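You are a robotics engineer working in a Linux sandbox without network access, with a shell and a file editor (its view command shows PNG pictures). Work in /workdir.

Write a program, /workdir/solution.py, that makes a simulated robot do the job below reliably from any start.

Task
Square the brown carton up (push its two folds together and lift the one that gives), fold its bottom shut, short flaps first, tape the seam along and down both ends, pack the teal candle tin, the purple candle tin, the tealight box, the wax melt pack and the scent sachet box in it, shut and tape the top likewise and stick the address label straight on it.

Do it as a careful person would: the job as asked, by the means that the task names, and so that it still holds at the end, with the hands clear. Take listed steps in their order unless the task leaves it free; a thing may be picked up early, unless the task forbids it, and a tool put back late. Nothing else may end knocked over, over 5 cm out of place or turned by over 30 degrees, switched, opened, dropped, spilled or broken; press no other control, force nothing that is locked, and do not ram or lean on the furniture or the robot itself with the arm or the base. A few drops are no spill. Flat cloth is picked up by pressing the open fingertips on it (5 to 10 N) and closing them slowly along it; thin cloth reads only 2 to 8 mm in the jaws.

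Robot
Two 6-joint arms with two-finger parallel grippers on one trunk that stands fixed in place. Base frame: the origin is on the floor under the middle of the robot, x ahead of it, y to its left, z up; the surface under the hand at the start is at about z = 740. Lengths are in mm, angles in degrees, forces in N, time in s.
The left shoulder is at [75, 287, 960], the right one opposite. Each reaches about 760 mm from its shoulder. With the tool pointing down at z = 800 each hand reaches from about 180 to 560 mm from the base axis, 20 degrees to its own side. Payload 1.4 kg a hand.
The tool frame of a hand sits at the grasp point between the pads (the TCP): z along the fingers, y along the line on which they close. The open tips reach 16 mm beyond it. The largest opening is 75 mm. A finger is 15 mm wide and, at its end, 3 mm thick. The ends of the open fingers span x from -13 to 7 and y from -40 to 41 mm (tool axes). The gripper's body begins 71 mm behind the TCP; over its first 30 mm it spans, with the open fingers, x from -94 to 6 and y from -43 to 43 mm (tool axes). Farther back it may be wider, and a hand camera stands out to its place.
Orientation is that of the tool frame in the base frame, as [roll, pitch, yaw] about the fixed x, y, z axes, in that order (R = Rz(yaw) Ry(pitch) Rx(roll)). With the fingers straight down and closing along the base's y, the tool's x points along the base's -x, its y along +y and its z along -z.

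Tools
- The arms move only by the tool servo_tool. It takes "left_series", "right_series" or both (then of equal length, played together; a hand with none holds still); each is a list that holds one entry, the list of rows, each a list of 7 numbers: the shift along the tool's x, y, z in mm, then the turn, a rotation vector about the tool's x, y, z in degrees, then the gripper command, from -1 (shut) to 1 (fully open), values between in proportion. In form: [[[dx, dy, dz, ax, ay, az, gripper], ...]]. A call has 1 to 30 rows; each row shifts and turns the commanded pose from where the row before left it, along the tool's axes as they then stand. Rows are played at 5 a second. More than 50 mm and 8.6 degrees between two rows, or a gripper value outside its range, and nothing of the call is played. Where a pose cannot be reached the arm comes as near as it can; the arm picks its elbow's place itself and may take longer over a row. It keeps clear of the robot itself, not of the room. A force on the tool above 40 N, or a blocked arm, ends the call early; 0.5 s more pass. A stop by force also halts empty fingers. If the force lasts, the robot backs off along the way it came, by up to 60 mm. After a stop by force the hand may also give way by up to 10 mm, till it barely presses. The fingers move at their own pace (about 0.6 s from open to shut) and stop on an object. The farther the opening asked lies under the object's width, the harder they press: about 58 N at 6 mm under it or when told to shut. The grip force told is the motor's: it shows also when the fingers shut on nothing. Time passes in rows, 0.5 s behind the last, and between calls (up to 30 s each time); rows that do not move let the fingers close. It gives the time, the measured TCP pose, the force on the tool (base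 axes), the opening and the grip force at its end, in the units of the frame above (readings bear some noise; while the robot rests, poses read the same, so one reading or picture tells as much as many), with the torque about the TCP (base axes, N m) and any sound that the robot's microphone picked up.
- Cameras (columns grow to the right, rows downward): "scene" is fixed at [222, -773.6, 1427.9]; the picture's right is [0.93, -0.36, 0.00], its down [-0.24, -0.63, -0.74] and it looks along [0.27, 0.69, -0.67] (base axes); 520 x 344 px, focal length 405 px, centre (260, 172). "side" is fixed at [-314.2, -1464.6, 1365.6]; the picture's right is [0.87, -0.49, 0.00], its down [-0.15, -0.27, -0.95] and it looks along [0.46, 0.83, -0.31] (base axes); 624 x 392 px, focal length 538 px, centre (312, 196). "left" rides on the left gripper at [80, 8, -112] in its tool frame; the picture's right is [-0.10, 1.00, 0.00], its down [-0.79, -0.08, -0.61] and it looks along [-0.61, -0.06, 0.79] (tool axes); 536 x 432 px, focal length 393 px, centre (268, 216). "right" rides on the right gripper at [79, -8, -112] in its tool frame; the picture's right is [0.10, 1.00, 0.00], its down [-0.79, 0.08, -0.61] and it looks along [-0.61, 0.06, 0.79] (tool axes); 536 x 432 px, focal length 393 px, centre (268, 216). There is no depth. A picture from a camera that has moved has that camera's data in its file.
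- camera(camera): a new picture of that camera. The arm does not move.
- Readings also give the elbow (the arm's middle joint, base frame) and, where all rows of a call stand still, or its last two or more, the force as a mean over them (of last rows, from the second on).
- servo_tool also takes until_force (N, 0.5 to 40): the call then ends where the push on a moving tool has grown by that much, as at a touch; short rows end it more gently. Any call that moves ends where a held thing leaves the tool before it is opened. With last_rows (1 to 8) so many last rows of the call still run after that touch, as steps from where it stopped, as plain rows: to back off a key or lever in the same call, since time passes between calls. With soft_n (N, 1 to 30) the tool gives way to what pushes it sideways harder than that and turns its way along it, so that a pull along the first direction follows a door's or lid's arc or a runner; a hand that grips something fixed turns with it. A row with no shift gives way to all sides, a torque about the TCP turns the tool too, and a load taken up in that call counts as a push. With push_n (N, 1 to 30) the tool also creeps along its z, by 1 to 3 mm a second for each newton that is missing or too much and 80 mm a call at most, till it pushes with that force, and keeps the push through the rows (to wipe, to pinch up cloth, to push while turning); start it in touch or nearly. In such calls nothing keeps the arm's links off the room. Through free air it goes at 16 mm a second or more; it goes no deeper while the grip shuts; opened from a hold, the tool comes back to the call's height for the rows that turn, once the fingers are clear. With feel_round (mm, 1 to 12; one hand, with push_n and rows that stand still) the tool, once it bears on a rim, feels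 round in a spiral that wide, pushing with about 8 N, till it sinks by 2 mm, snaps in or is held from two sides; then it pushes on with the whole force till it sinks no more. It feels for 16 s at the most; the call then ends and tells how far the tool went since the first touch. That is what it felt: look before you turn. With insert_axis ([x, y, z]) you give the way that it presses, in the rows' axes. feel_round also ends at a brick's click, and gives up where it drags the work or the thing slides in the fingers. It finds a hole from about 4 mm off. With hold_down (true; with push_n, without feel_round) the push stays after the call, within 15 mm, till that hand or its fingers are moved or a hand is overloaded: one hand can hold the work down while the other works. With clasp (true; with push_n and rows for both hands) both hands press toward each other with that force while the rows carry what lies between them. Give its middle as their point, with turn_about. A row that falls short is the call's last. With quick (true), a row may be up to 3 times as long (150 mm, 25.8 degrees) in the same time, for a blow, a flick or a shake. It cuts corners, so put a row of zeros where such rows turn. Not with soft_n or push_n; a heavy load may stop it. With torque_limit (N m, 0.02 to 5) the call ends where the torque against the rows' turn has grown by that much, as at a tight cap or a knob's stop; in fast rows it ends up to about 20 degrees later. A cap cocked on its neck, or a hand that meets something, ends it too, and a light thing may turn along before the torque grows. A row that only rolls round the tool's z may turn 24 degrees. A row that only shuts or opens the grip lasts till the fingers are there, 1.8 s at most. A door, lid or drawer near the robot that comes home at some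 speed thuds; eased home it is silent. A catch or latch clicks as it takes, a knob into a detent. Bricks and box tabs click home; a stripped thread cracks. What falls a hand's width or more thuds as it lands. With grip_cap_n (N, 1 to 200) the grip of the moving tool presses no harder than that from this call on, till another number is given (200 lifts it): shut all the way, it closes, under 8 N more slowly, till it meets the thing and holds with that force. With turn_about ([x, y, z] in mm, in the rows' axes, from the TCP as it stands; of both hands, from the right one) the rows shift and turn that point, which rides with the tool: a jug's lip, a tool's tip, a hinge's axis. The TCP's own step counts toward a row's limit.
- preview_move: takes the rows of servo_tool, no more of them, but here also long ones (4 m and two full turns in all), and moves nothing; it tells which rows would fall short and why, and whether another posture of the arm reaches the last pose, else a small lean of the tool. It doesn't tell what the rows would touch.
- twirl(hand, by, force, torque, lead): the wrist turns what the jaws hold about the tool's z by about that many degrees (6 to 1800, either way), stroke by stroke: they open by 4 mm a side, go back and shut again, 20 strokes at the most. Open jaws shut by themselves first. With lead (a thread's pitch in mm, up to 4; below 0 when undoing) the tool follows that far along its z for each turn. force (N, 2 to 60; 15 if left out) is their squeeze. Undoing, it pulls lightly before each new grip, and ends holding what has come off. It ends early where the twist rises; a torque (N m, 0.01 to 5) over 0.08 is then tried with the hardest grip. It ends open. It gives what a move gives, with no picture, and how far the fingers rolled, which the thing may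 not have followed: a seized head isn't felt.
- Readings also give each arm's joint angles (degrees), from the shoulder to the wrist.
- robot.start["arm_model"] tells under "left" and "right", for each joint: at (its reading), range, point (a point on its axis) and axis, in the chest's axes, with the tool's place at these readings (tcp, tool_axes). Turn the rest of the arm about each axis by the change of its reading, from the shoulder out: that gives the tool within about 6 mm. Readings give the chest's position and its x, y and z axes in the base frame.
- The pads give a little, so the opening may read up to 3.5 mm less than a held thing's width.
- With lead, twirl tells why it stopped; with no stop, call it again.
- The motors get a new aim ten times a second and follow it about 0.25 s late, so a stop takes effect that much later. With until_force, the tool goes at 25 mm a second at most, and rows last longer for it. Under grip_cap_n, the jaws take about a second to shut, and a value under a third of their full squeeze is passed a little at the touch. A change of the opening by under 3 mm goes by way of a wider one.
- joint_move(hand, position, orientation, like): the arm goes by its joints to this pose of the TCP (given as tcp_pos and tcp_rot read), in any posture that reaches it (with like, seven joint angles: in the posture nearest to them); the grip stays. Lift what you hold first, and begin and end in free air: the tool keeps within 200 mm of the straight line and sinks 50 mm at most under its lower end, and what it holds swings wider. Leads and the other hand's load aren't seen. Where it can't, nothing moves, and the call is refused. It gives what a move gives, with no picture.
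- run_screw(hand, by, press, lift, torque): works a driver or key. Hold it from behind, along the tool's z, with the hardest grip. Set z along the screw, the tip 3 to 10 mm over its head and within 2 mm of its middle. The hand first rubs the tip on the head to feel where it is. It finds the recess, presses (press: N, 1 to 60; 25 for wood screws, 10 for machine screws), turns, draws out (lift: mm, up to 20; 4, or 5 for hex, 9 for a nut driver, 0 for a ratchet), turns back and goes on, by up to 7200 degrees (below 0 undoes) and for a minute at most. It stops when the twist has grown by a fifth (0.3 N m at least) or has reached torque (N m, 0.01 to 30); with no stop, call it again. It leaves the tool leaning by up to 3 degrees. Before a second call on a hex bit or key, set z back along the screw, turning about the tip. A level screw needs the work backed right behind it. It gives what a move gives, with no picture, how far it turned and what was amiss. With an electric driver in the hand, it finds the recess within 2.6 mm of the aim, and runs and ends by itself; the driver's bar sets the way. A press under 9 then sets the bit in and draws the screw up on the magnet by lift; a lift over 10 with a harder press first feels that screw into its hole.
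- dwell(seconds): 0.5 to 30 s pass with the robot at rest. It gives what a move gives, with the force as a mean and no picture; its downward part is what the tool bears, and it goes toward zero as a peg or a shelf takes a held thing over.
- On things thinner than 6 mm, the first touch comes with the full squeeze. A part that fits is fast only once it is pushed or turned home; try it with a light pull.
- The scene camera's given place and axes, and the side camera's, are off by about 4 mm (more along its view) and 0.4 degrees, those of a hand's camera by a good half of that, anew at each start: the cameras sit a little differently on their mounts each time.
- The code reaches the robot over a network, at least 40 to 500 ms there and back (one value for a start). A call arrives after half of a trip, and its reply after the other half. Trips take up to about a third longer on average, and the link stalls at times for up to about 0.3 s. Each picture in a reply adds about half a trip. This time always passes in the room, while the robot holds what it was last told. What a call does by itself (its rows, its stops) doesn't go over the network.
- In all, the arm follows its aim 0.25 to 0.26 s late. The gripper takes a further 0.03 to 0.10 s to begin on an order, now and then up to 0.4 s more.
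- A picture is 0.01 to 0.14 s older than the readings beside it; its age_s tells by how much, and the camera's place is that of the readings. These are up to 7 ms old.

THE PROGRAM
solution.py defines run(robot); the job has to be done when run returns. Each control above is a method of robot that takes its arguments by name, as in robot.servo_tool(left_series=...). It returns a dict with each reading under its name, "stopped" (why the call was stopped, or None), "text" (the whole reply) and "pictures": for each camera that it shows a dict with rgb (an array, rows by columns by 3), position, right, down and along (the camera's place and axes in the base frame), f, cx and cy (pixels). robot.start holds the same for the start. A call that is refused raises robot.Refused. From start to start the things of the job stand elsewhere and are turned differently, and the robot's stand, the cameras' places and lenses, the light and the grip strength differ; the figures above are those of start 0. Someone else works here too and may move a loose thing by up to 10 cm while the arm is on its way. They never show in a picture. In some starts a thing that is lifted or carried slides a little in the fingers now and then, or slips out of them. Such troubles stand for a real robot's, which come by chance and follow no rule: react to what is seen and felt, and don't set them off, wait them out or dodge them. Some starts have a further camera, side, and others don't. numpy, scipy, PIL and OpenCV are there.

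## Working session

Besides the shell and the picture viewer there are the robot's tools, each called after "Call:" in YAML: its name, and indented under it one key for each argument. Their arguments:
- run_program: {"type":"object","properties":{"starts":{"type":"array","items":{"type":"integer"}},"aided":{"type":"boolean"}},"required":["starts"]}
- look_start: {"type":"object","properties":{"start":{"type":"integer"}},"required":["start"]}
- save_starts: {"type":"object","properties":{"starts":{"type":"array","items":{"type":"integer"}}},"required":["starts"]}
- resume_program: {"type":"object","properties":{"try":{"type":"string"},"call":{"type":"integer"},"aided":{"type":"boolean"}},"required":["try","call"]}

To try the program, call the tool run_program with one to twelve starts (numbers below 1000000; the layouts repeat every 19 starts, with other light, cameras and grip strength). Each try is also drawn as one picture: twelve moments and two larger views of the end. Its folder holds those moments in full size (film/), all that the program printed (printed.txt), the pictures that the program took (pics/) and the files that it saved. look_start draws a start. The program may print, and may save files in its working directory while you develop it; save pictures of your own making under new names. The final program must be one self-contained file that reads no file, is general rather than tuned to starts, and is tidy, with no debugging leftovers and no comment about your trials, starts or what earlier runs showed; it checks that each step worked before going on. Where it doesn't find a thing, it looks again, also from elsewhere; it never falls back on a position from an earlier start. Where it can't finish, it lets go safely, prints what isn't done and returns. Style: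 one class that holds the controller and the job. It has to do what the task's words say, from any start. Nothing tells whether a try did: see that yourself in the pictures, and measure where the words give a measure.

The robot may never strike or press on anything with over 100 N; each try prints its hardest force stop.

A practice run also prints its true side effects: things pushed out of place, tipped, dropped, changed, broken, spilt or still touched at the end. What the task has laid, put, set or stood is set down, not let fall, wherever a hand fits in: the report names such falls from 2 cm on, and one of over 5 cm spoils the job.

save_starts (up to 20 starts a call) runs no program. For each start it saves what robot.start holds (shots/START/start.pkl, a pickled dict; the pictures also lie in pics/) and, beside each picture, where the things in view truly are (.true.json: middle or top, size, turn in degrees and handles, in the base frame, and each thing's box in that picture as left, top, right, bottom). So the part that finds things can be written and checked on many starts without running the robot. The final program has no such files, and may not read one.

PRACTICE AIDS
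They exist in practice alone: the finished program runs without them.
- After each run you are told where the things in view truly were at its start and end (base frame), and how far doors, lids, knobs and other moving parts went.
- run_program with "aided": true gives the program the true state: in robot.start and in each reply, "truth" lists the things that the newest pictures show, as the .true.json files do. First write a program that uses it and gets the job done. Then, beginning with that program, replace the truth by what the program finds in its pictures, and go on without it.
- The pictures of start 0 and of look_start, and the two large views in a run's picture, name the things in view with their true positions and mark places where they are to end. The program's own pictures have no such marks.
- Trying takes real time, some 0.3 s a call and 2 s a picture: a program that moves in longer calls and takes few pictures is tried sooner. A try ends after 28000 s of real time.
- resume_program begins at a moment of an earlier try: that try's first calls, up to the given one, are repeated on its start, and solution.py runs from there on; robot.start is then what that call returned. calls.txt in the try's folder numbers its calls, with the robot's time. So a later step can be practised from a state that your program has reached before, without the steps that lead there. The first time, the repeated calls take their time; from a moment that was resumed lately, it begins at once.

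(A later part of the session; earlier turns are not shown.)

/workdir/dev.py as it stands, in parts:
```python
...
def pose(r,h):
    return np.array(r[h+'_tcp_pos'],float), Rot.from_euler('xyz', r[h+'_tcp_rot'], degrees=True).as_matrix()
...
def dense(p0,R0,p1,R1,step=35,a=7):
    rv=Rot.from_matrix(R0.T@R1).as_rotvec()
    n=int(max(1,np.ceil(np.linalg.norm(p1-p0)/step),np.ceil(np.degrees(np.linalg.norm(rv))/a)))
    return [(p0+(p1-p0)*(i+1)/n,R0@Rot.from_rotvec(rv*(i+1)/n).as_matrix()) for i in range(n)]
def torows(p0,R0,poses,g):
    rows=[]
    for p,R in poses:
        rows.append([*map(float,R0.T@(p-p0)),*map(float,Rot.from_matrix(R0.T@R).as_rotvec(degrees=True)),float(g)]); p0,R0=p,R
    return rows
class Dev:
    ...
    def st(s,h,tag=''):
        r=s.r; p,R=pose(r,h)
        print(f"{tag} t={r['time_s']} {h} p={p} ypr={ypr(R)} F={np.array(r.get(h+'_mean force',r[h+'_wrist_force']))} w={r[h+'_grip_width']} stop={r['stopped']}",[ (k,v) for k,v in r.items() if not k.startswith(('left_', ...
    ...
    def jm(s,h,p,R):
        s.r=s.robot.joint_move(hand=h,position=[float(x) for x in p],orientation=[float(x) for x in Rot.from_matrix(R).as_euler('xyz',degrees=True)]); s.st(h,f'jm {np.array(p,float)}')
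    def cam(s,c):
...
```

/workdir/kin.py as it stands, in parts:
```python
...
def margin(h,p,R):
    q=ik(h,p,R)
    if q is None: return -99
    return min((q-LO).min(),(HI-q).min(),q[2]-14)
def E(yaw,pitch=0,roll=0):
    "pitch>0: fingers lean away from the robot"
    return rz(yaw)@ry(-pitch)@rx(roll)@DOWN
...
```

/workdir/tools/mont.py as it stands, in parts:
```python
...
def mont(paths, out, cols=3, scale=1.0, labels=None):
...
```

View /workdir/view/a.png

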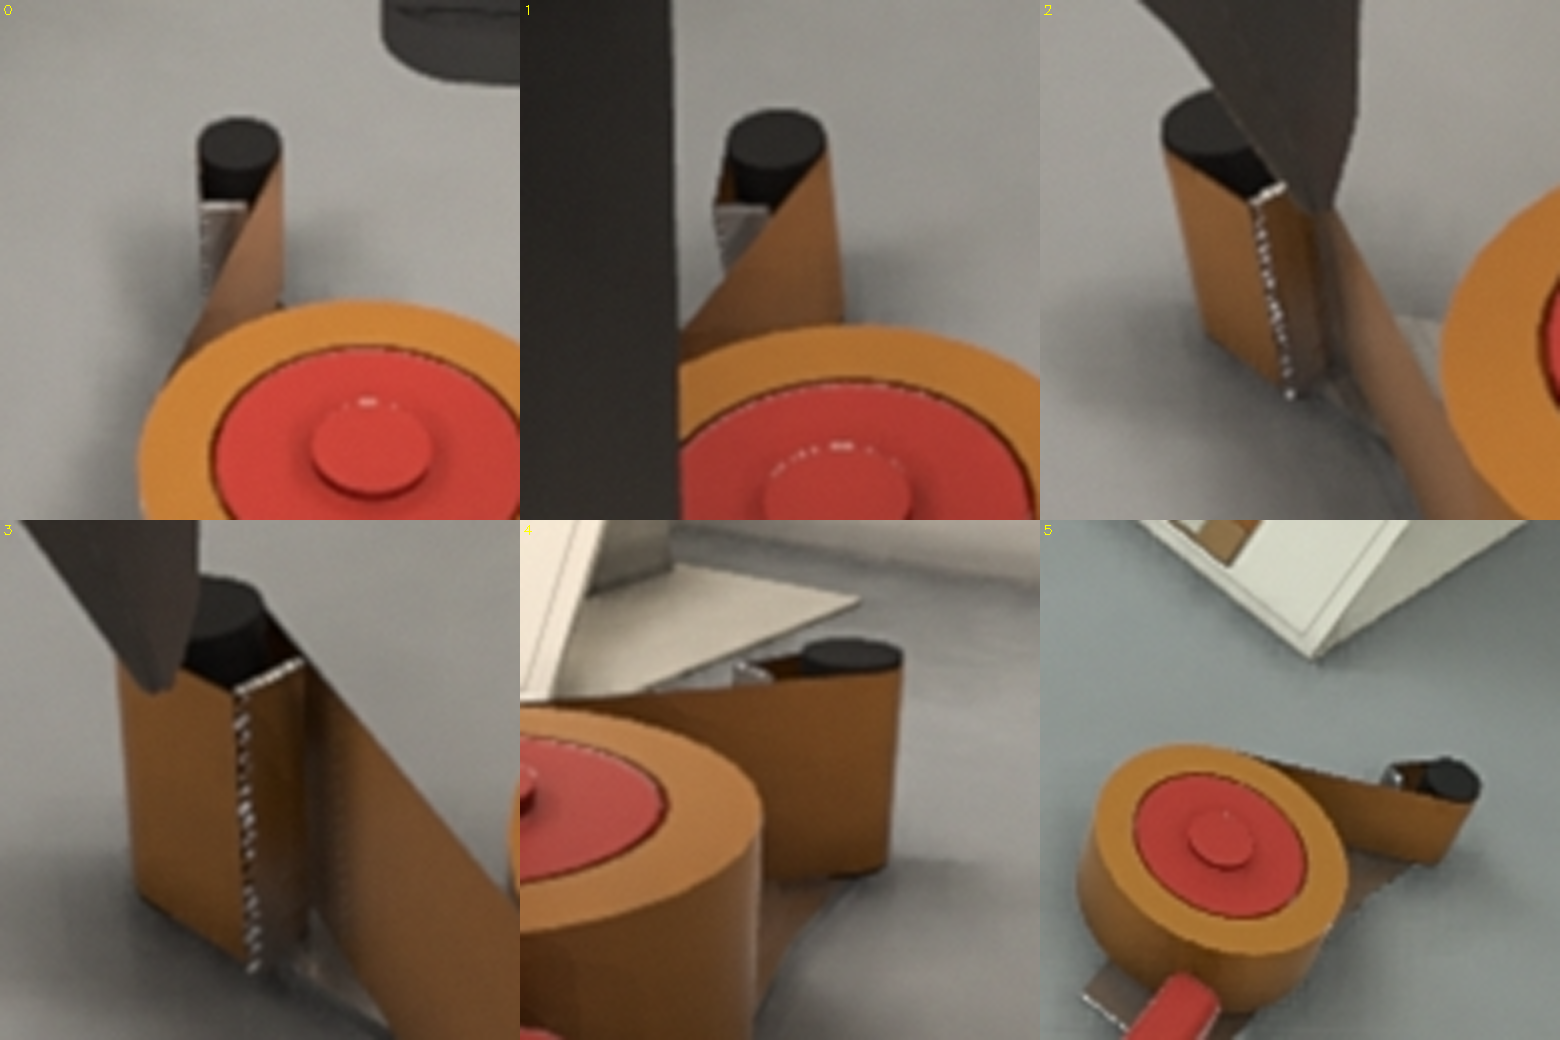

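```bash
cd /workdir; cat > tools/rect.py <<'EOF'
import json,cv2,numpy as np
def load(p):
    c=json.load(open(p[:-4]+'.json')); c={k:np.array(v) for k,v in c.items()}; c['bgr']=cv2.imread(p); return c
def proj(c,P):
    d=np.asarray(P,float)-c['position']; z=d@c['along']
    return np.stack([c['cx']+c['f']*(d@c['right'])/z,c['cy']+c['f']*(d@c['down'])/z],-1)
def back(c,u,v,z):
    d=c['along']+c['right']*(u-c['cx'])/c['f']+c['down']*(v-c['cy'])/c['f']
    return c['position']+d*(z-c['position'][2])/d[2]
def rect(c,o,yaw,z,xr,yr,s=3,grid=20):
    ex=np.array([np.cos(np.radians(yaw)),np.sin(np.radians(yaw)),0]); ey=np.array([-ex[1],ex[0],0])
    X,Y=np.meshgrid(np.arange(xr[0],xr[1],1/s),np.arange(yr[1],yr[0],-1/s))
    P=np.array([o[0],o[1],z])+X[...,None]*ex+Y[...,None]*ey
    uv=(proj(c,P)-0.5).astype(np.float32)
    im=cv2.remap(c['bgr'],uv[...,0],uv[...,1],cv2.INTER_CUBIC)
    if grid:
        for x in range(int(np.ceil(xr[0]/grid))*grid,xr[1],grid):
            for y in range(int(np.ceil(yr[0]/grid))*grid,yr[1],grid):
                cv2.circle(im,(int((x-xr[0])*s),int((yr[1]-y)*s)),1 if x and y else 2,(255,255,0),-1)
            if x%(2*grid)==0: cv2.putText(im,str(x),(int((x-xr[0])*s)-10,im.shape[0]-5),0,0.4,(255,255,0),1)
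        for y in range(int(np.ceil(yr[0]/grid))*grid,yr[1],grid): cv2.putText(im,str(y),(2,int((yr[1]-y)*s)+4),0,0.4,(255,255,0),1)
    return im
EOF
python3 -c "
import sys; sys.path.insert(0,'tools')
from rect import *; from mont import mont
P='runs/004_start0/pics/'
L=[rect(load(P+n),[501,-584],24,z,(-170,170),(-100,100),2.3) for n,z in [('002_right.png',795),('004_right.png',795),('019_right.png',795),('013_right.png',795),('013_right.png',785),('019_right.png',742)]]
mont(L,'view/a.png',2,1.0)
"
```

```text
(no output)
```

View /workdir/view/a.png

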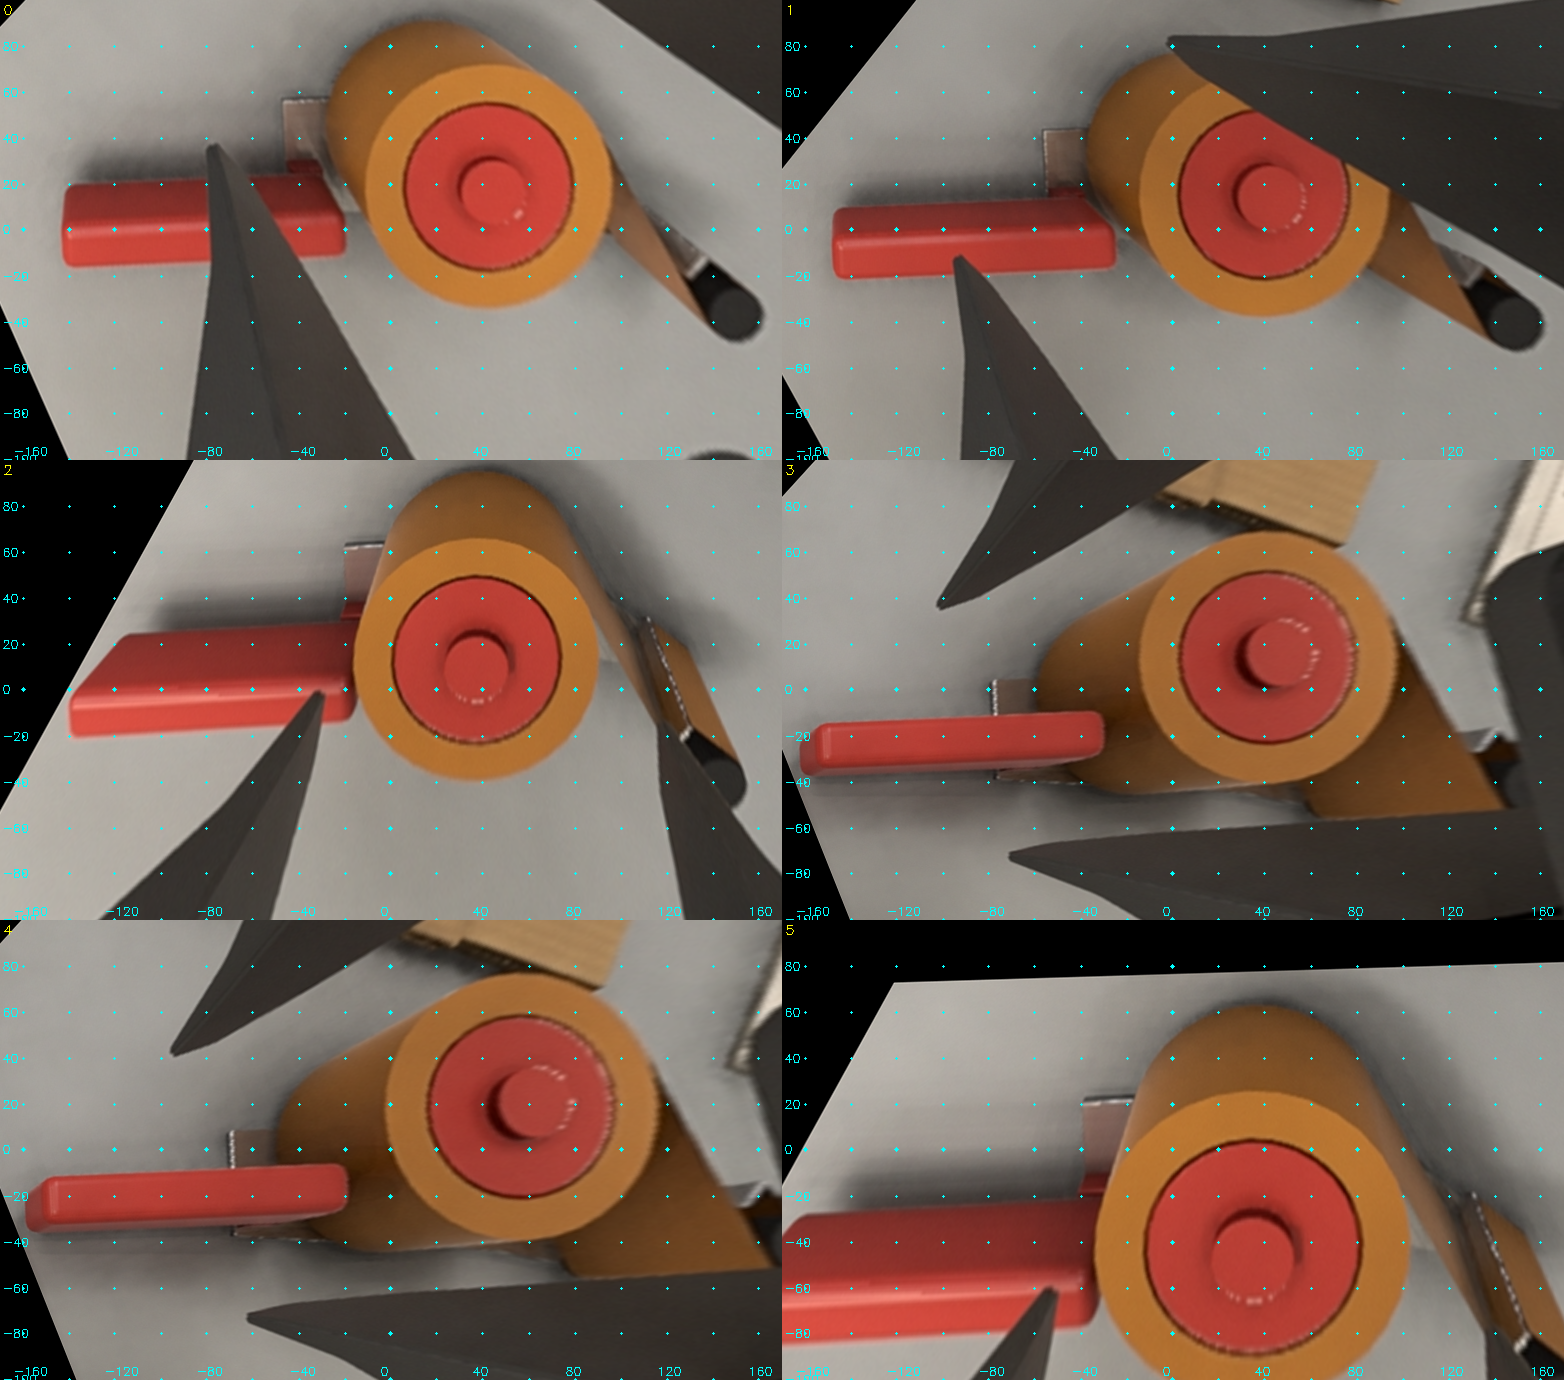

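```bash
cd /workdir; cat > tools/plans.py <<'EOF'
import sys; sys.path.insert(0,'tools')
from rect import *; from mont import mont
L=[]
for i in range(19):
    c=load(f'shots/{i}/pics/000_scene.png')
    s=0.33
    im=rect(c,[0,0],-90,742,(-600,950),(0,1000),s,0)
    c2=load(f'shots/{i}/pics/000_side.png'); im2=rect(c2,[0,0],-90,742,(-600,950),(0,1000),s,0)
    m=im.sum(2)==0; im[m]=im2[m]
    px=lambda x,y:(int((-y+600)*s),int((1000-x)*s))
    for y in (300,-300):
        for r in (490,640): cv2.circle(im,px(60,y),int(r*s),(0,255,0) if y>0 else (0,0,255),1)
    for x in range(100,1000,100):
        for y in range(-900,600,100): cv2.circle(im,px(x,y),1 if y and x!=400 else 2,(255,255,0),-1)
    for cam in ['scene','side','left','right']:
        for t in json.load(open(f'shots/{i}/pics/000_{cam}.true.json'))['things']:
            if t['name'] in('red tape gun','leaflet','label feeder') : print(i,t['name'],t['centre'],t['size'],t['yaw'],t.get('handles')) if cam=='side' else None
            if 'size' in t and 'centre' in t and t['name']!='brown carton':
                b=cv2.boxPoints(((t['centre'][0],t['centre'][1]),t['size'][:2],t['yaw']))
                cv2.polylines(im,[np.array([px(*p) for p in b])],True,(255,0,255),1)
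    L.append(im)
mont(L[:9],'view/a.png',3,1.0,[str(i) for i in range(9)]); mont(L[9:],'view/b.png',3,1.0,[str(i) for i in range(9,19)])
EOF
python3 tools/plans.py
```

```text
3 label feeder [441.0, 44.0, 777.0] [120.0, 118.0, 75.0] -88.0 None
9 label feeder [619.0, 157.0, 777.0] [120.0, 118.0, 75.0] -98.0 None
18 label feeder [506.0, 89.0, 777.0] [120.0, 118.0, 75.0] -108.0 None
```

View /workdir/view/a.png

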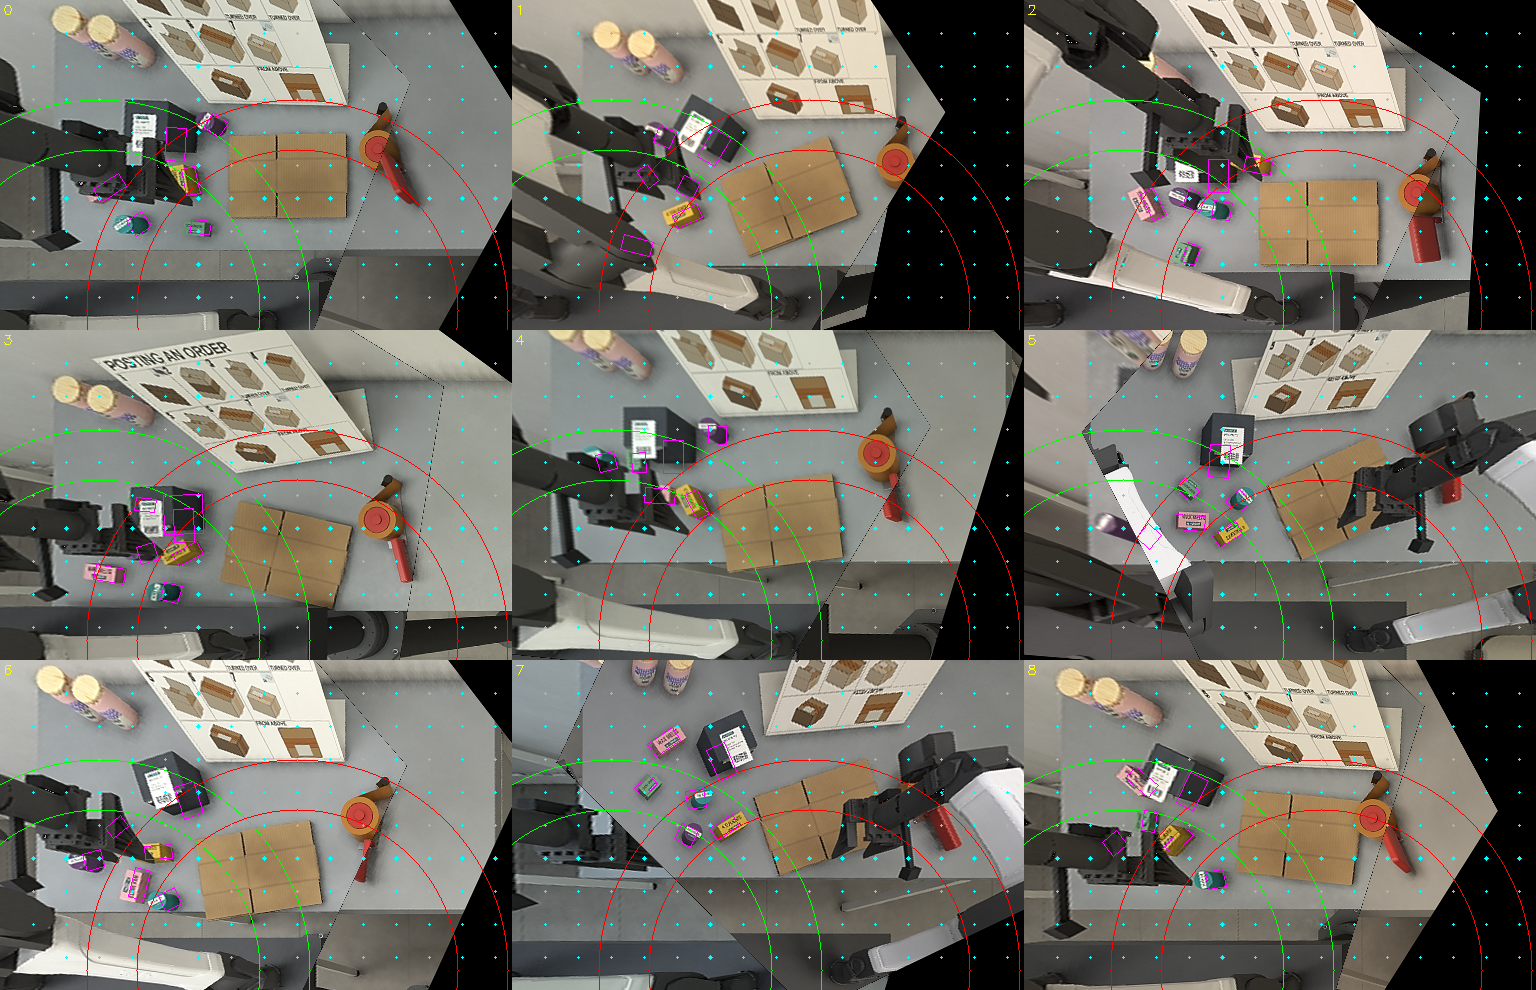

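View /workdir/view/b.png

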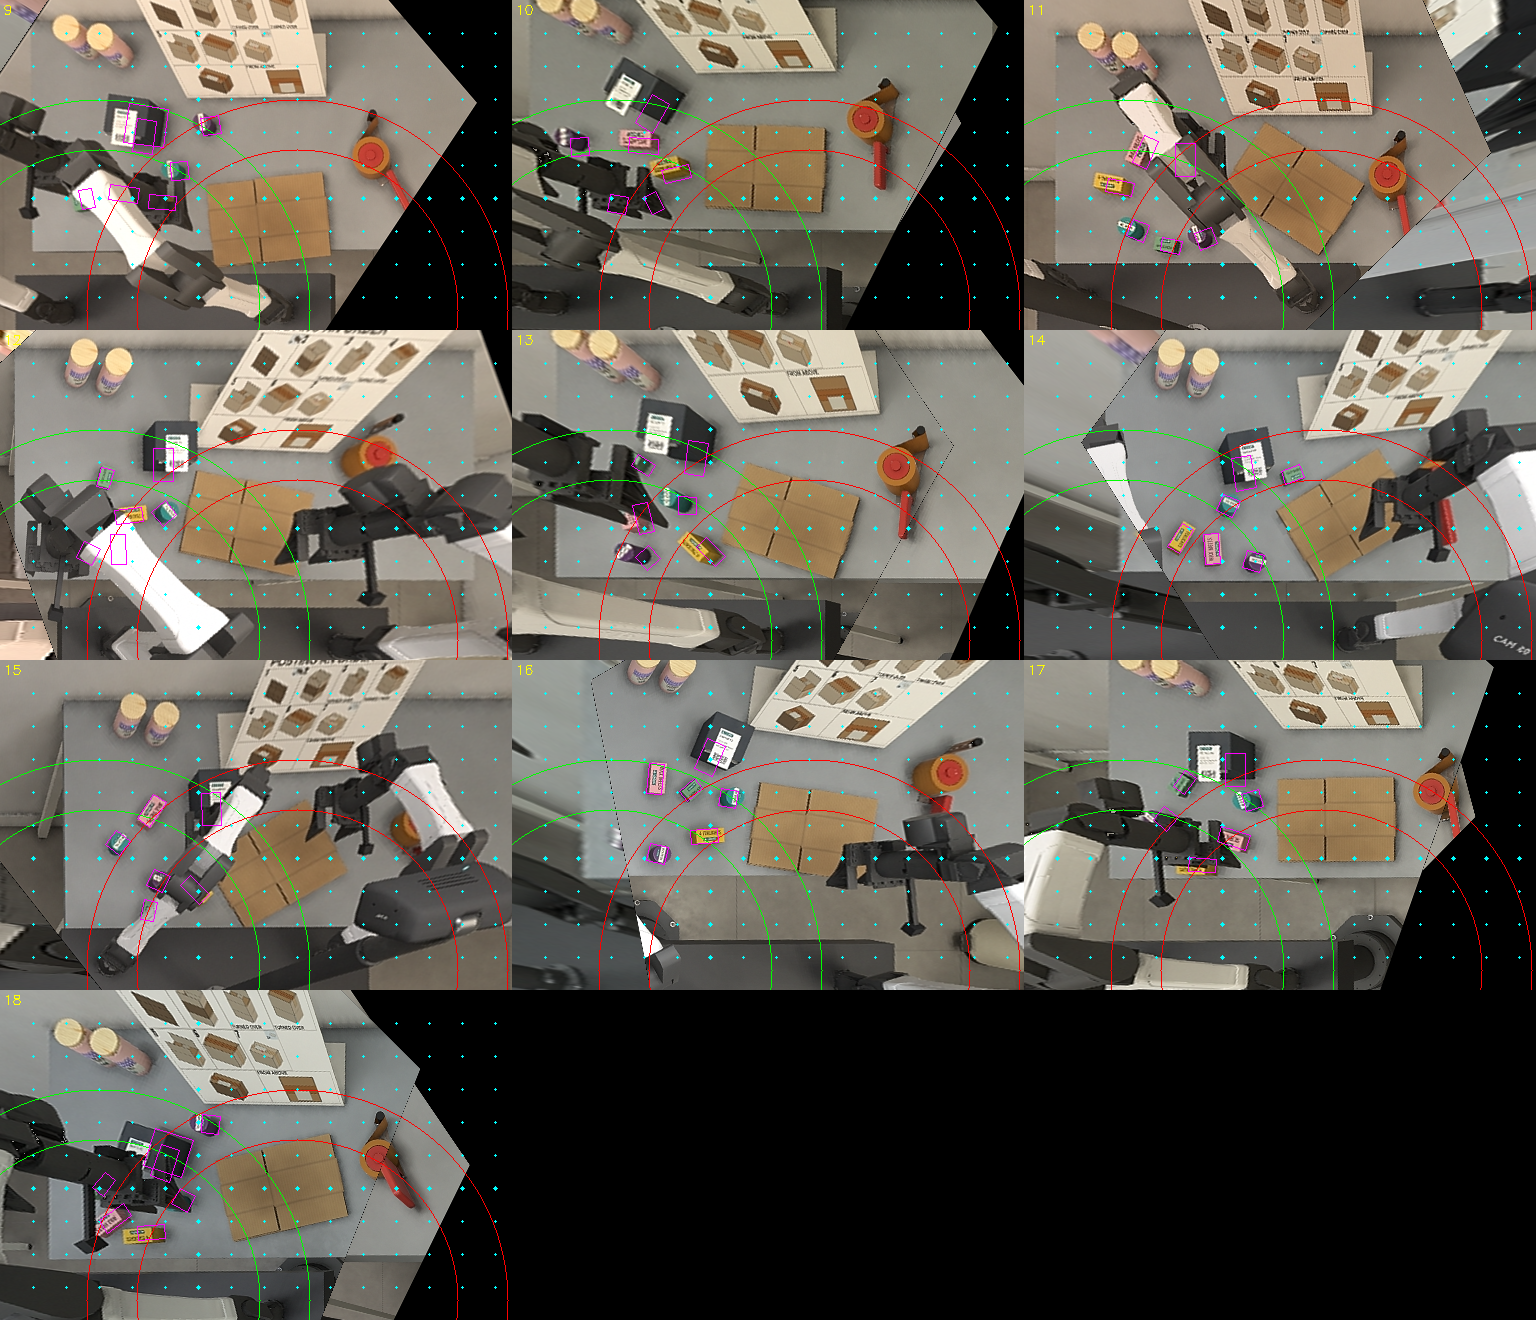

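```bash
cd /workdir; cat >> dev.py <<'EOF'
    def tr(s,r=None,keys=('wall','flap')):
        T=(r or s.r).get('truth') or []
        o=[]
        for t in T:
            n=t['name']
            if n=='brown carton': o.append(f"C{t['centre']} y{t['yaw']} t{t['tilt']}")
            elif n=='red tape gun': o.append(f"G{t['centre']} y{t['yaw']} t{t['tilt']} h{t.get('handles')}")
            elif 'moves' in t: o.append(''.join(w[0] for w in n.split()[2:]).replace('bbf','kbf').replace('btf','ktf')+f"={t['now']:.0f}")
        print('     ',' '.join(sorted(o)))
    def path(s,h,poses,g=None,**kw):
        if g is not None: s.g[h]=g
        p0,R0=pose(s.r,h) if s.cmd.get(h) is None else s.cmd[h]
        P=[];a,b=p0,R0
        step=kw.pop('step',35)
        for p,R in poses:
            P+=dense(a,b,np.array(p,float),R,step); a,b=np.array(p,float),R
        m=min(margin(h,*x) for x in P)
        if m<0: print('  !! margin',m)
        rows=torows(p0,R0,P,s.g[h])
        for i in range(0,len(rows),30):
            s.rows(h,rows[i:i+30],**kw)
            if s.r['stopped']: break
        s.cmd[h]=(a,b)
        if s.r['stopped'] or any('out of reach' in k for k in s.r): s.cmd[h]=None
        s.st(h,f'to {a}')
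    def mv(s,h,p,R,g=None,**kw): s.path(h,[(p,R)],g,**kw)
EOF
sed -i 's/s.n=0/s.n=0; s.cmd={}/' dev.py
cat > solution.py <<'EOF'
import sys; sys.path.insert(0,'/workdir')
from dev import *
def run(robot):
    d=Dev(robot)
    RL=E(0,15,-35); RR=E(0,0,0)
    tip=lambda p,R: np.array(p,float)-16*R[:,2]
    d.mv('left',tip([471,-70,850],RL),RL,-1)
    d.mv('left',tip([471,-86,744],RL),RL,-1,step=20)
    d.mv('right',tip([472,-470,850],RR),RR,-1)
    d.mv('right',tip([472,-470,742],RR),RR,-1,step=20)
    d.cam('scene'); d.cam('side'); d.tr(d.c)
    for y in [-462,-458,-455,-452,-449,-446]:
        d.mv('right',tip([472,y,742],RR),RR); d.st('left'); d.tr()
    for th in [4,8,12,20,30,45,60,75,90]:
        a=np.radians(th)
        d.mv('right',tip([472,-303+8-153*np.cos(a),742+140*np.sin(a)-3],RR),RR,step=10); d.st('left'); d.tr()
        if th in(12,45,90): d.cam('side'); d.tr(d.c)
    d.mv('right',tip([472,-400,900],RR),RR,step=10); d.tr()
    d.cam('side'); d.tr(d.c)
EOF
```

```text
(no output)
```

Call:
run_program:
  starts: [0]
  aided: true

```text
start 0: the program ran to its end; ended at 29 s after 26 calls; force stops 0; side effects: none; picture: runs/005_start0/film.png
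truly, at the start (base frame, mm): brown carton middle [471.0, -198.0, 742.0], turned -90.0 degrees; candle tin middle [322.0, 179.0, 759.0], turned 124.0 degrees; brown carton inside top [427.0, -198.0, 818.0], turned -90.0 degrees; candle tin middle [620.0, -54.0, 759.0], turned -35.0 degrees; tealight box middle [451.0, 22.0, 758.0], turned 11.0 degrees; wax melt pack middle [431.0, 267.0, 752.0], turned -58.0 degrees; scent sachet box middle [311.0, -8.0, 751.0], turned -95.0 degrees; address label middle [563.0, 68.0, 815.0], turned -92.0 degrees; brown carton left bottom flap middle [386.0, -168.0, 748.0], turned to 0.0 degrees (shut 90.0, open 0.0); brown carton front bottom flap middle [382.0, -198.0, 742.0], turned to 0.0 degrees (shut 90.0, open 0.0); brown carton left wall middle [471.0, -168.0, 748.0], turned to 2.0 degrees (shut 90.0, open 0.0); brown carton back bottom flap middle [383.0, -348.0, 751.0], turned to 0.0 degrees (shut 90.0, open 0.0); brown carton right bottom flap middle [387.0, -378.0, 744.0], turned to -0.0 degrees (shut 90.0, open 0.0); brown carton back wall middle [472.0, -348.0, 751.0], turned to 178.0 degrees (shut 90.0, open 0.0); brown carton left top flap middle [556.0, -167.0, 748.0], turned to 0.0 degrees (shut 90.0, open 0.0); brown carton right wall middle [472.0, -378.0, 744.0], turned to 2.0 degrees (shut 90.0, open 0.0)
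truly, at the end (base frame, mm): brown carton middle [471.0, -189.0, 742.0], turned -89.0 degrees; candle tin middle [322.0, 179.0, 759.0], turned 124.0 degrees; brown carton inside top [426.0, -190.0, 818.0], turned -89.0 degrees; candle tin middle [620.0, -54.0, 759.0], turned -35.0 degrees; tealight box middle [451.0, 22.0, 758.0], turned 11.0 degrees; wax melt pack middle [431.0, 267.0, 752.0], turned -58.0 degrees; scent sachet box middle [311.0, -8.0, 751.0], turned -95.0 degrees; address label middle [563.0, 68.0, 815.0], turned -92.0 degrees; brown carton left wall middle [471.0, -159.0, 748.0], turned to 2.0 degrees (shut 90.0, open 0.0); brown carton left bottom flap middle [386.0, -160.0, 748.0], turned to 0.0 degrees (shut 90.0, open 0.0); brown carton left top flap middle [556.0, -158.0, 748.0], turned to 0.0 degrees (shut 90.0, open 0.0); brown carton front bottom flap middle [382.0, -190.0, 742.0], turned to 0.0 degrees (shut 90.0, open 0.0); brown carton front top flap middle [560.0, -188.0, 742.0], turned to 0.0 degrees (shut 90.0, open 0.0); brown carton right wall middle [473.0, -369.0, 744.0], turned to 2.0 degrees (shut 90.0, open 0.0); brown carton back wall middle [473.0, -339.0, 751.0], turned to 178.0 degrees (shut 90.0, open 0.0); label feeder middle [596.0, 67.0, 777.0], turned -92.0 degrees
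truly, parts that move: brown carton left bottom flap turns from 90 (shut) to 0 (open) degrees: 0 at the start, 0 to 0 on the way, 0 at the end; brown carton front bottom flap turns from 90 (shut) to 0 (open) degrees: 0 at the start, 0 to 0 on the way, 0 at the end; brown carton left wall turns from 90 (shut) to 0 (open) degrees: 2 at the start, 2 to 2 on the way, 2 at the end; brown carton back bottom flap turns from 90 (shut) to 0 (open) degrees: 0 at the start, 0 to 0 on the way, 0 at the end; brown carton right bottom flap turns from 90 (shut) to 0 (open) degrees: -0 at the start, -0 to -0 on the way, -0 at the end; brown carton back wall turns from 90 (shut) to 0 (open) degrees: 178 at the start, 178 to 178 on the way, 178 at the end; brown carton left top flap turns from 90 (shut) to 0 (open) degrees: 0 at the start, 0 to 0 on the way, 0 at the end; brown carton right wall turns from 90 (shut) to 0 (open) degrees: 2 at the start, 2 to 2 on the way, 2 at the end
bf=-0
      C[471.0, -189.0, 742.0] y-89.0 t0 G[501.0, -584.0, 769.0] y24.0 t0 h[[423.0, -637.0, 769.0]] bw=178 kbf=0 lbf=0 ltf=0 lw=2 rbf=-0 rw=2
to [ 472.  -438.8  802.9] t=18.4 right p=[ 471.2 -441.1  800.2] ypr=[ 0.4 -0.4 -0.3] F=[-0.2 -0.1 -1.2] w=0.1 stop=None []
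 t=18.4 left p=[466.7 -76.2 758.8] ypr=[ -0.3  14.7 -35. ] F=[-2.1  2.6  3.3] w=0.0 stop=None []
      C[471.0, -189.0, 742.0] y-89.0 t0 G[501.0, -584.0, 769.0] y24.0 t0 h[[423.0, -637.0, 769.0]] bw=178 kbf=0 lbf=0 ltf=0 lw=2 rbf=-0 rw=2
to [ 472.  -427.5  825. ] t=19.7 right p=[ 471.1 -429.3  822.2] ypr=[ 0.4 -0.4 -0.3] F=[ 1.9 -0.9 -1.9] w=0.1 stop=None []
 t=19.7 left p=[466.7 -76.2 758.8] ypr=[ -0.3  14.7 -35. ] F=[-3.1  2.9  3.1] w=0.0 stop=None []
      C[471.0, -189.0, 742.0] y-89.0 t0 bw=178 kbf=0 ktf=0 lbf=0 ltf=0 lw=2 rbf=-0 rw=2
to [ 472.  -403.2  854. ] t=21.1 right p=[ 470.8 -404.8  850.9] ypr=[ 0.3 -0.3 -0.3] F=[ 0.8 -0.5 -0.4] w=0.1 stop=None []
 t=21.1 left p=[466.6 -76.2 758.8] ypr=[ -0.3  14.7 -35. ] F=[-2.4  2.9  3.6] w=0.0 stop=None []
      C[471.0, -189.0, 742.0] y-89.0 t0 bw=178 fbf=0 kbf=0 lbf=0 ltf=0 lw=2 rbf=-0 rw=2
      C[471.0, -189.0, 742.0] y-89.0 t0 bw=178 fbf=0 kbf=0 lbf=0 ltf=0 lw=2 rbf=-0 rw=2
to [ 472.  -371.5  876.2] t=22.9 right p=[ 471.4 -373.4  873.3] ypr=[ 0.4 -0.3 -0.3] F=[-1.4 -0.5 -1.1] w=0.1 stop=None []
 t=22.9 left p=[466.7 -76.2 758.8] ypr=[ -0.3  14.7 -35. ] F=[-0.8  2.5  3.9] w=0.0 stop=None []
      C[471.0, -189.0, 742.0] y-89.0 t0 bw=178 fbf=0 ftf=0 lbf=0 ltf=0 lw=2 rbf=-0 rw=2
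to [ 472.  -334.6  890.2] t=24.4 right p=[ 471.4 -336.8  888.5] ypr=[ 0.4 -0.3 -0.3] F=[ 0.4 -0.4 -0.8] w=0.1 stop=None []
 t=24.4 left p=[466.7 -76.2 758.8] ypr=[ -0.3  14.7 -35. ] F=[-1.6  2.   2.7] w=0.0 stop=None []
      C[471.0, -189.0, 742.0] y-89.0 t0 bw=178 fbf=0 ftf=0 kbf=0 lbf=0 ltf=0 lw=2 rw=2
to [ 472. -295.  895.] t=25.9 right p=[ 471.3 -295.4  893.8] ypr=[ 0.4 -0.1 -0.2] F=[ 4.   0.1 -0.4] w=0.1 stop=None []
 t=25.9 left p=[466.6 -76.2 758.8] ypr=[ -0.3  14.7 -35. ] F=[-2.   1.8  4.4] w=0.0 stop=None []
      C[471.0, -189.0, 742.0] y-89.0 t0 bw=178 fbf=0 ftf=0 kbf=0 lbf=0 ltf=0 lw=2 rw=2
      C[471.0, -189.0, 742.0] y-89.0 t0 bw=178 fbf=0 ftf=0 kbf=0 lbf=0 ltf=0 lw=2 rw=2
to [ 472. -400.  916.] t=28.9 right p=[ 473.  -399.4  916.1] ypr=[-0.2  0.1 -0.4] F=[-4.6  1.2 -0.5] w=0.1 stop=None []
      C[471.0, -189.0, 742.0] y-89.0 t0 bw=178 fbf=0 ftf=0 lbf=0 ltf=0 lw=2 rw=2
      C[471.0, -189.0, 742.0] y-89.0 t0 bw=178 fbf=0 ftf=0 lbf=0 ltf=0 lw=2 rw=2
```

```bash
cd /workdir; cat runs/005_start0/printed.txt | cut -c1-200
```

```text
to [467.6 -60.8 862.7] t=2.4 left p=[468.7 -61.4 862.7] ypr=[ -0.1  14.9 -34.7] F=[-4.6  1.6 -0.5] w=0.0 stop=None []
to [467.6 -76.8 756.7] t=4.3 left p=[466.7 -76.  758.7] ypr=[ -0.3  14.8 -35. ] F=[-5.3  4.   3. ] w=0.0 stop=None []
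to [ 472. -470.  866.] t=7.0 right p=[ 471.  -471.3  866.5] ypr=[-0.3  0.2 -0.2] F=[-4.8  1.8 -1.1] w=0.1 stop=None []
to [ 472. -470.  758.] t=8.9 right p=[ 471.3 -470.4  760.5] ypr=[-0.1  0.1 -0.1] F=[-0.1 -1.2  0.8] w=0.1 stop=None []
      C[471.0, -198.0, 742.0] y-90.0 t0 G[501.0, -584.0, 769.0] y24.0 t0 h[[423.0, -637.0, 769.0]] bw=178 kbf=0 ktf=0 lbf=0 ltf=0 lw=2 rbf=-0
to [ 472. -462.  758.] t=10.3 right p=[ 470.1 -461.8  757.1] ypr=[ 0.3 -0.4 -0.1] F=[ 3.6 -0.6  0. ] w=0.1 stop=None []
 t=10.3 left p=[466.7 -76.1 758.8] ypr=[ -0.3  14.8 -35. ] F=[-3.   2.8  4. ] w=0.0 stop=None []
      C[471.0, -198.0, 742.0] y-90.0 t0 G[501.0, -584.0, 769.0] y24.0 t0 h[[423.0, -637.0, 769.0]] bw=178 kbf=0 ktf=0 lbf=0 ltf=0 lw=2 rbf=-0
to [ 472. -458.  758.] t=11.1 right p=[ 470.5 -458.   756.6] ypr=[ 0.4 -0.4 -0. ] F=[-2.1  0.5 -0.2] w=0.1 stop=None []
 t=11.1 left p=[466.7 -76.1 758.8] ypr=[ -0.3  14.8 -35. ] F=[-3.5  2.7  3.1] w=0.0 stop=None []
      C[471.0, -198.0, 742.0] y-90.0 t0 G[501.0, -584.0, 769.0] y24.0 t0 h[[423.0, -637.0, 769.0]] bw=178 kbf=0 ktf=0 lbf=0 ltf=0 lw=2 rbf=-0
to [ 472. -455.  758.] t=12.0 right p=[ 471.1 -455.8  756.7] ypr=[ 0.4 -0.4 -0.1] F=[ 3.2 -2.1 -1.2] w=0.1 stop=None []
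 t=12.0 left p=[466.7 -76.1 758.8] ypr=[ -0.3  14.8 -35. ] F=[-2.8  2.8  3.3] w=0.0 stop=None []
      C[471.0, -197.0, 742.0] y-90.0 t0 G[501.0, -584.0, 769.0] y24.0 t0 h[[423.0, -637.0, 769.0]] bw=178 kbf=0 ktf=0 lbf=0 ltf=0 lw=2 rbf=-0
to [ 472. -452.  758.] t=12.8 right p=[ 470.7 -453.3  756.7] ypr=[ 0.5 -0.3 -0.3] F=[ 3.9 -2.4 -0.7] w=0.1 stop=None []
 t=12.8 left p=[466.7 -76.1 758.8] ypr=[ -0.3  14.8 -35. ] F=[-3.7  2.6  3.5] w=0.0 stop=None []
      C[471.0, -195.0, 742.0] y-90.0 t0 G[501.0, -584.0, 769.0] y24.0 t0 h[[423.0, -637.0, 769.0]] bw=178 kbf=0 ktf=0 lbf=0 ltf=0 lw=2 rbf=-0
to [ 472. -449.  758.] t=13.7 right p=[ 470.7 -450.7  756.7] ypr=[ 0.5 -0.3 -0.5] F=[ 4.  -3.   0.7] w=0.1 stop=None []
 t=13.7 left p=[466.7 -76.2 758.8] ypr=[ -0.3  14.8 -35. ] F=[-2.   2.8  4.2] w=0.0 stop=None []
      C[471.0, -192.0, 742.0] y-90.0 t0 G[501.0, -584.0, 769.0] y24.0 t0 h[[423.0, -637.0, 769.0]] bw=178 kbf=0 ktf=0 lbf=0 ltf=0 lw=2 rbf=-0
to [ 472. -446.  758.] t=14.6 right p=[ 471.8 -448.   756.6] ypr=[ 0.5 -0.4 -0.5] F=[ 2.4 -1.  -0.3] w=0.1 stop=None []
 t=14.6 left p=[466.7 -76.2 758.8] ypr=[ -0.3  14.8 -35. ] F=[-3.2  2.7  3.2] w=0.0 stop=None []
      C[471.0, -189.0, 742.0] y-89.0 t0 G[501.0, -584.0, 769.0] y24.0 t0 h[[423.0, -637.0, 769.0]] bw=178 kbf=0 ktf=0 lbf=0 ltf=0 lw=2 rbf=-0
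to [ 472.  -447.6  764.8] t=15.4 right p=[ 470.7 -448.   761.9] ypr=[ 0.4 -0.4 -0.3] F=[ 1.3 -0.1 -1.5] w=0.1 stop=None []
 t=15.4 left p=[466.7 -76.2 758.8] ypr=[ -0.3  14.7 -35. ] F=[-0.9  3.2  3.3] w=0.0 stop=None []
      C[471.0, -189.0, 742.0] y-89.0 t0 G[501.0, -584.0, 769.0] y24.0 t0 h[[423.0, -637.0, 769.0]] bw=178 kbf=0 ktf=0 lbf=0 ltf=0 lw=2 rbf=-0
to [ 472.  -446.5  774.5] t=16.3 right p=[ 472.4 -447.6  772.8] ypr=[ 0.4 -0.3 -0.4] F=[ 2.3 -1.  -1. ] w=0.1 stop=None []
 t=16.3 left p=[466.7 -76.2 758.8] ypr=[ -0.3  14.7 -35. ] F=[-1.9  3.   3.5] w=0.0 stop=None []
      C[471.0, -189.0, 742.0] y-89.0 t0 G[501.0, -584.0, 769.0] y24.0 t0 h[[423.0, -637.0, 769.0]] bw=178 kbf=0 ktf=0 lbf=0 ltf=0 lw=2 rbf=-0
to [ 472.  -444.7  784.1] t=17.1 right p=[ 472.  -445.9  782.1] ypr=[ 0.4 -0.3 -0.4] F=[ 0.6 -0.5 -0.3] w=0.1 stop=None []
 t=17.1 left p=[466.7 -76.2 758.8] ypr=[ -0.3  14.7 -35. ] F=[-3.1  2.7  3.7] w=0.0 stop=None []
      C[471.0, -189.0, 742.0] y-89.0 t0 G[501.0, -584.0, 769.0] y24.0 t0 h[[423.0, -637.0, 769.0]] bw=178 kbf=0 ktf=0 lbf=0 ltf=0 lw=2 rbf=-0
      C[471.0, -189.0, 742.0] y-89.0 t0 G[501.0, -584.0, 769.0] y24.0 t0 h[[423.0, -637.0, 769.0]] bw=178 kbf=0 lbf=0 ltf=0 lw=2 rbf=-0 rw=2
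to [ 472.  -438.8  802.9] t=18.4 right p=[ 471.2 -441.1  800.2] ypr=[ 0.4 -0.4 -0.3] F=[-0.2 -0.1 -1.2] w=0.1 stop=None []
 t=18.4 left p=[466.7 -76.2 758.8] ypr=[ -0.3  14.7 -35. ] F=[-2.1  2.6  3.3] w=0.0 stop=None []
      C[471.0, -189.0, 742.0] y-89.0 t0 G[501.0, -584.0, 769.0] y24.0 t0 h[[423.0, -637.0, 769.0]] bw=178 kbf=0 lbf=0 ltf=0 lw=2 rbf=-0 rw=2
to [ 472.  -427.5  825. ] t=19.7 right p=[ 471.1 -429.3  822.2] ypr=[ 0.4 -0.4 -0.3] F=[ 1.9 -0.9 -1.9] w=0.1 stop=None []
 t=19.7 left p=[466.7 -76.2 758.8] ypr=[ -0.3  14.7 -35. ] F=[-3.1  2.9  3.1] w=0.0 stop=None []
      C[471.0, -189.0, 742.0] y-89.0 t0 bw=178 kbf=0 ktf=0 lbf=0 ltf=0 lw=2 rbf=-0 rw=2
to [ 472.  -403.2  854. ] t=21.1 right p=[ 470.8 -404.8  850.9] ypr=[ 0.3 -0.3 -0.3] F=[ 0.8 -0.5 -0.4] w=0.1 stop=None []
 t=21.1 left p=[466.6 -76.2 758.8] ypr=[ -0.3  14.7 -35. ] F=[-2.4  2.9  3.6] w=0.0 stop=None []
      C[471.0, -189.0, 742.0] y-89.0 t0 bw=178 fbf=0 kbf=0 lbf=0 ltf=0 lw=2 rbf=-0 rw=2
      C[471.0, -189.0, 742.0] y-89.0 t0 bw=178 fbf=0 kbf=0 lbf=0 ltf=0 lw=2 rbf=-0 rw=2
to [ 472.  -371.5  876.2] t=22.9 right p=[ 471.4 -373.4  873.3] ypr=[ 0.4 -0.3 -0.3] F=[-1.4 -0.5 -1.1] w=0.1 stop=None []
 t=22.9 left p=[466.7 -76.2 758.8] ypr=[ -0.3  14.7 -35. ] F=[-0.8  2.5  3.9] w=0.0 stop=None []
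      C[471.0, -189.0, 742.0] y-89.0 t0 bw=178 fbf=0 ftf=0 lbf=0 ltf=0 lw=2 rbf=-0 rw=2
to [ 472.  -334.6  890.2] t=24.4 right p=[ 471.4 -336.8  888.5] ypr=[ 0.4 -0.3 -0.3] F=[ 0.4 -0.4 -0.8] w=0.1 stop=None []
 t=24.4 left p=[466.7 -76.2 758.8] ypr=[ -0.3  14.7 -35. ] F=[-1.6  2.   2.7] w=0.0 stop=None []
      C[471.0, -189.0, 742.0] y-89.0 t0 bw=178 fbf=0 ftf=0 kbf=0 lbf=0 ltf=0 lw=2 rw=2
to [ 472. -295.  895.] t=25.9 right p=[ 471.3 -295.4  893.8] ypr=[ 0.4 -0.1 -0.2] F=[ 4.   0.1 -0.4] w=0.1 stop=None []
 t=25.9 left p=[466.6 -76.2 758.8] ypr=[ -0.3  14.7 -35. ] F=[-2.   1.8  4.4] w=0.0 stop=None []
      C[471.0, -189.0, 742.0] y-89.0 t0 bw=178 fbf=0 ftf=0 kbf=0 lbf=0 ltf=0 lw=2 rw=2
      C[471.0, -189.0, 742.0] y-89.0 t0 bw=178 fbf=0 ftf=0 kbf=0 lbf=0 ltf=0 lw=2 rw=2
to [ 472. -400.  916.] t=28.9 right p=[ 473.  -399.4  916.1] ypr=[-0.2  0.1 -0.4] F=[-4.6  1.2 -0.5] w=0.1 stop=None []
      C[471.0, -189.0, 742.0] y-89.0 t0 bw=178 fbf=0 ftf=0 lbf=0 ltf=0 lw=2 rw=2
      C[471.0, -189.0, 742.0] y-89.0 t0 bw=178 fbf=0 ftf=0 lbf=0 ltf=0 lw=2 rw=2
```

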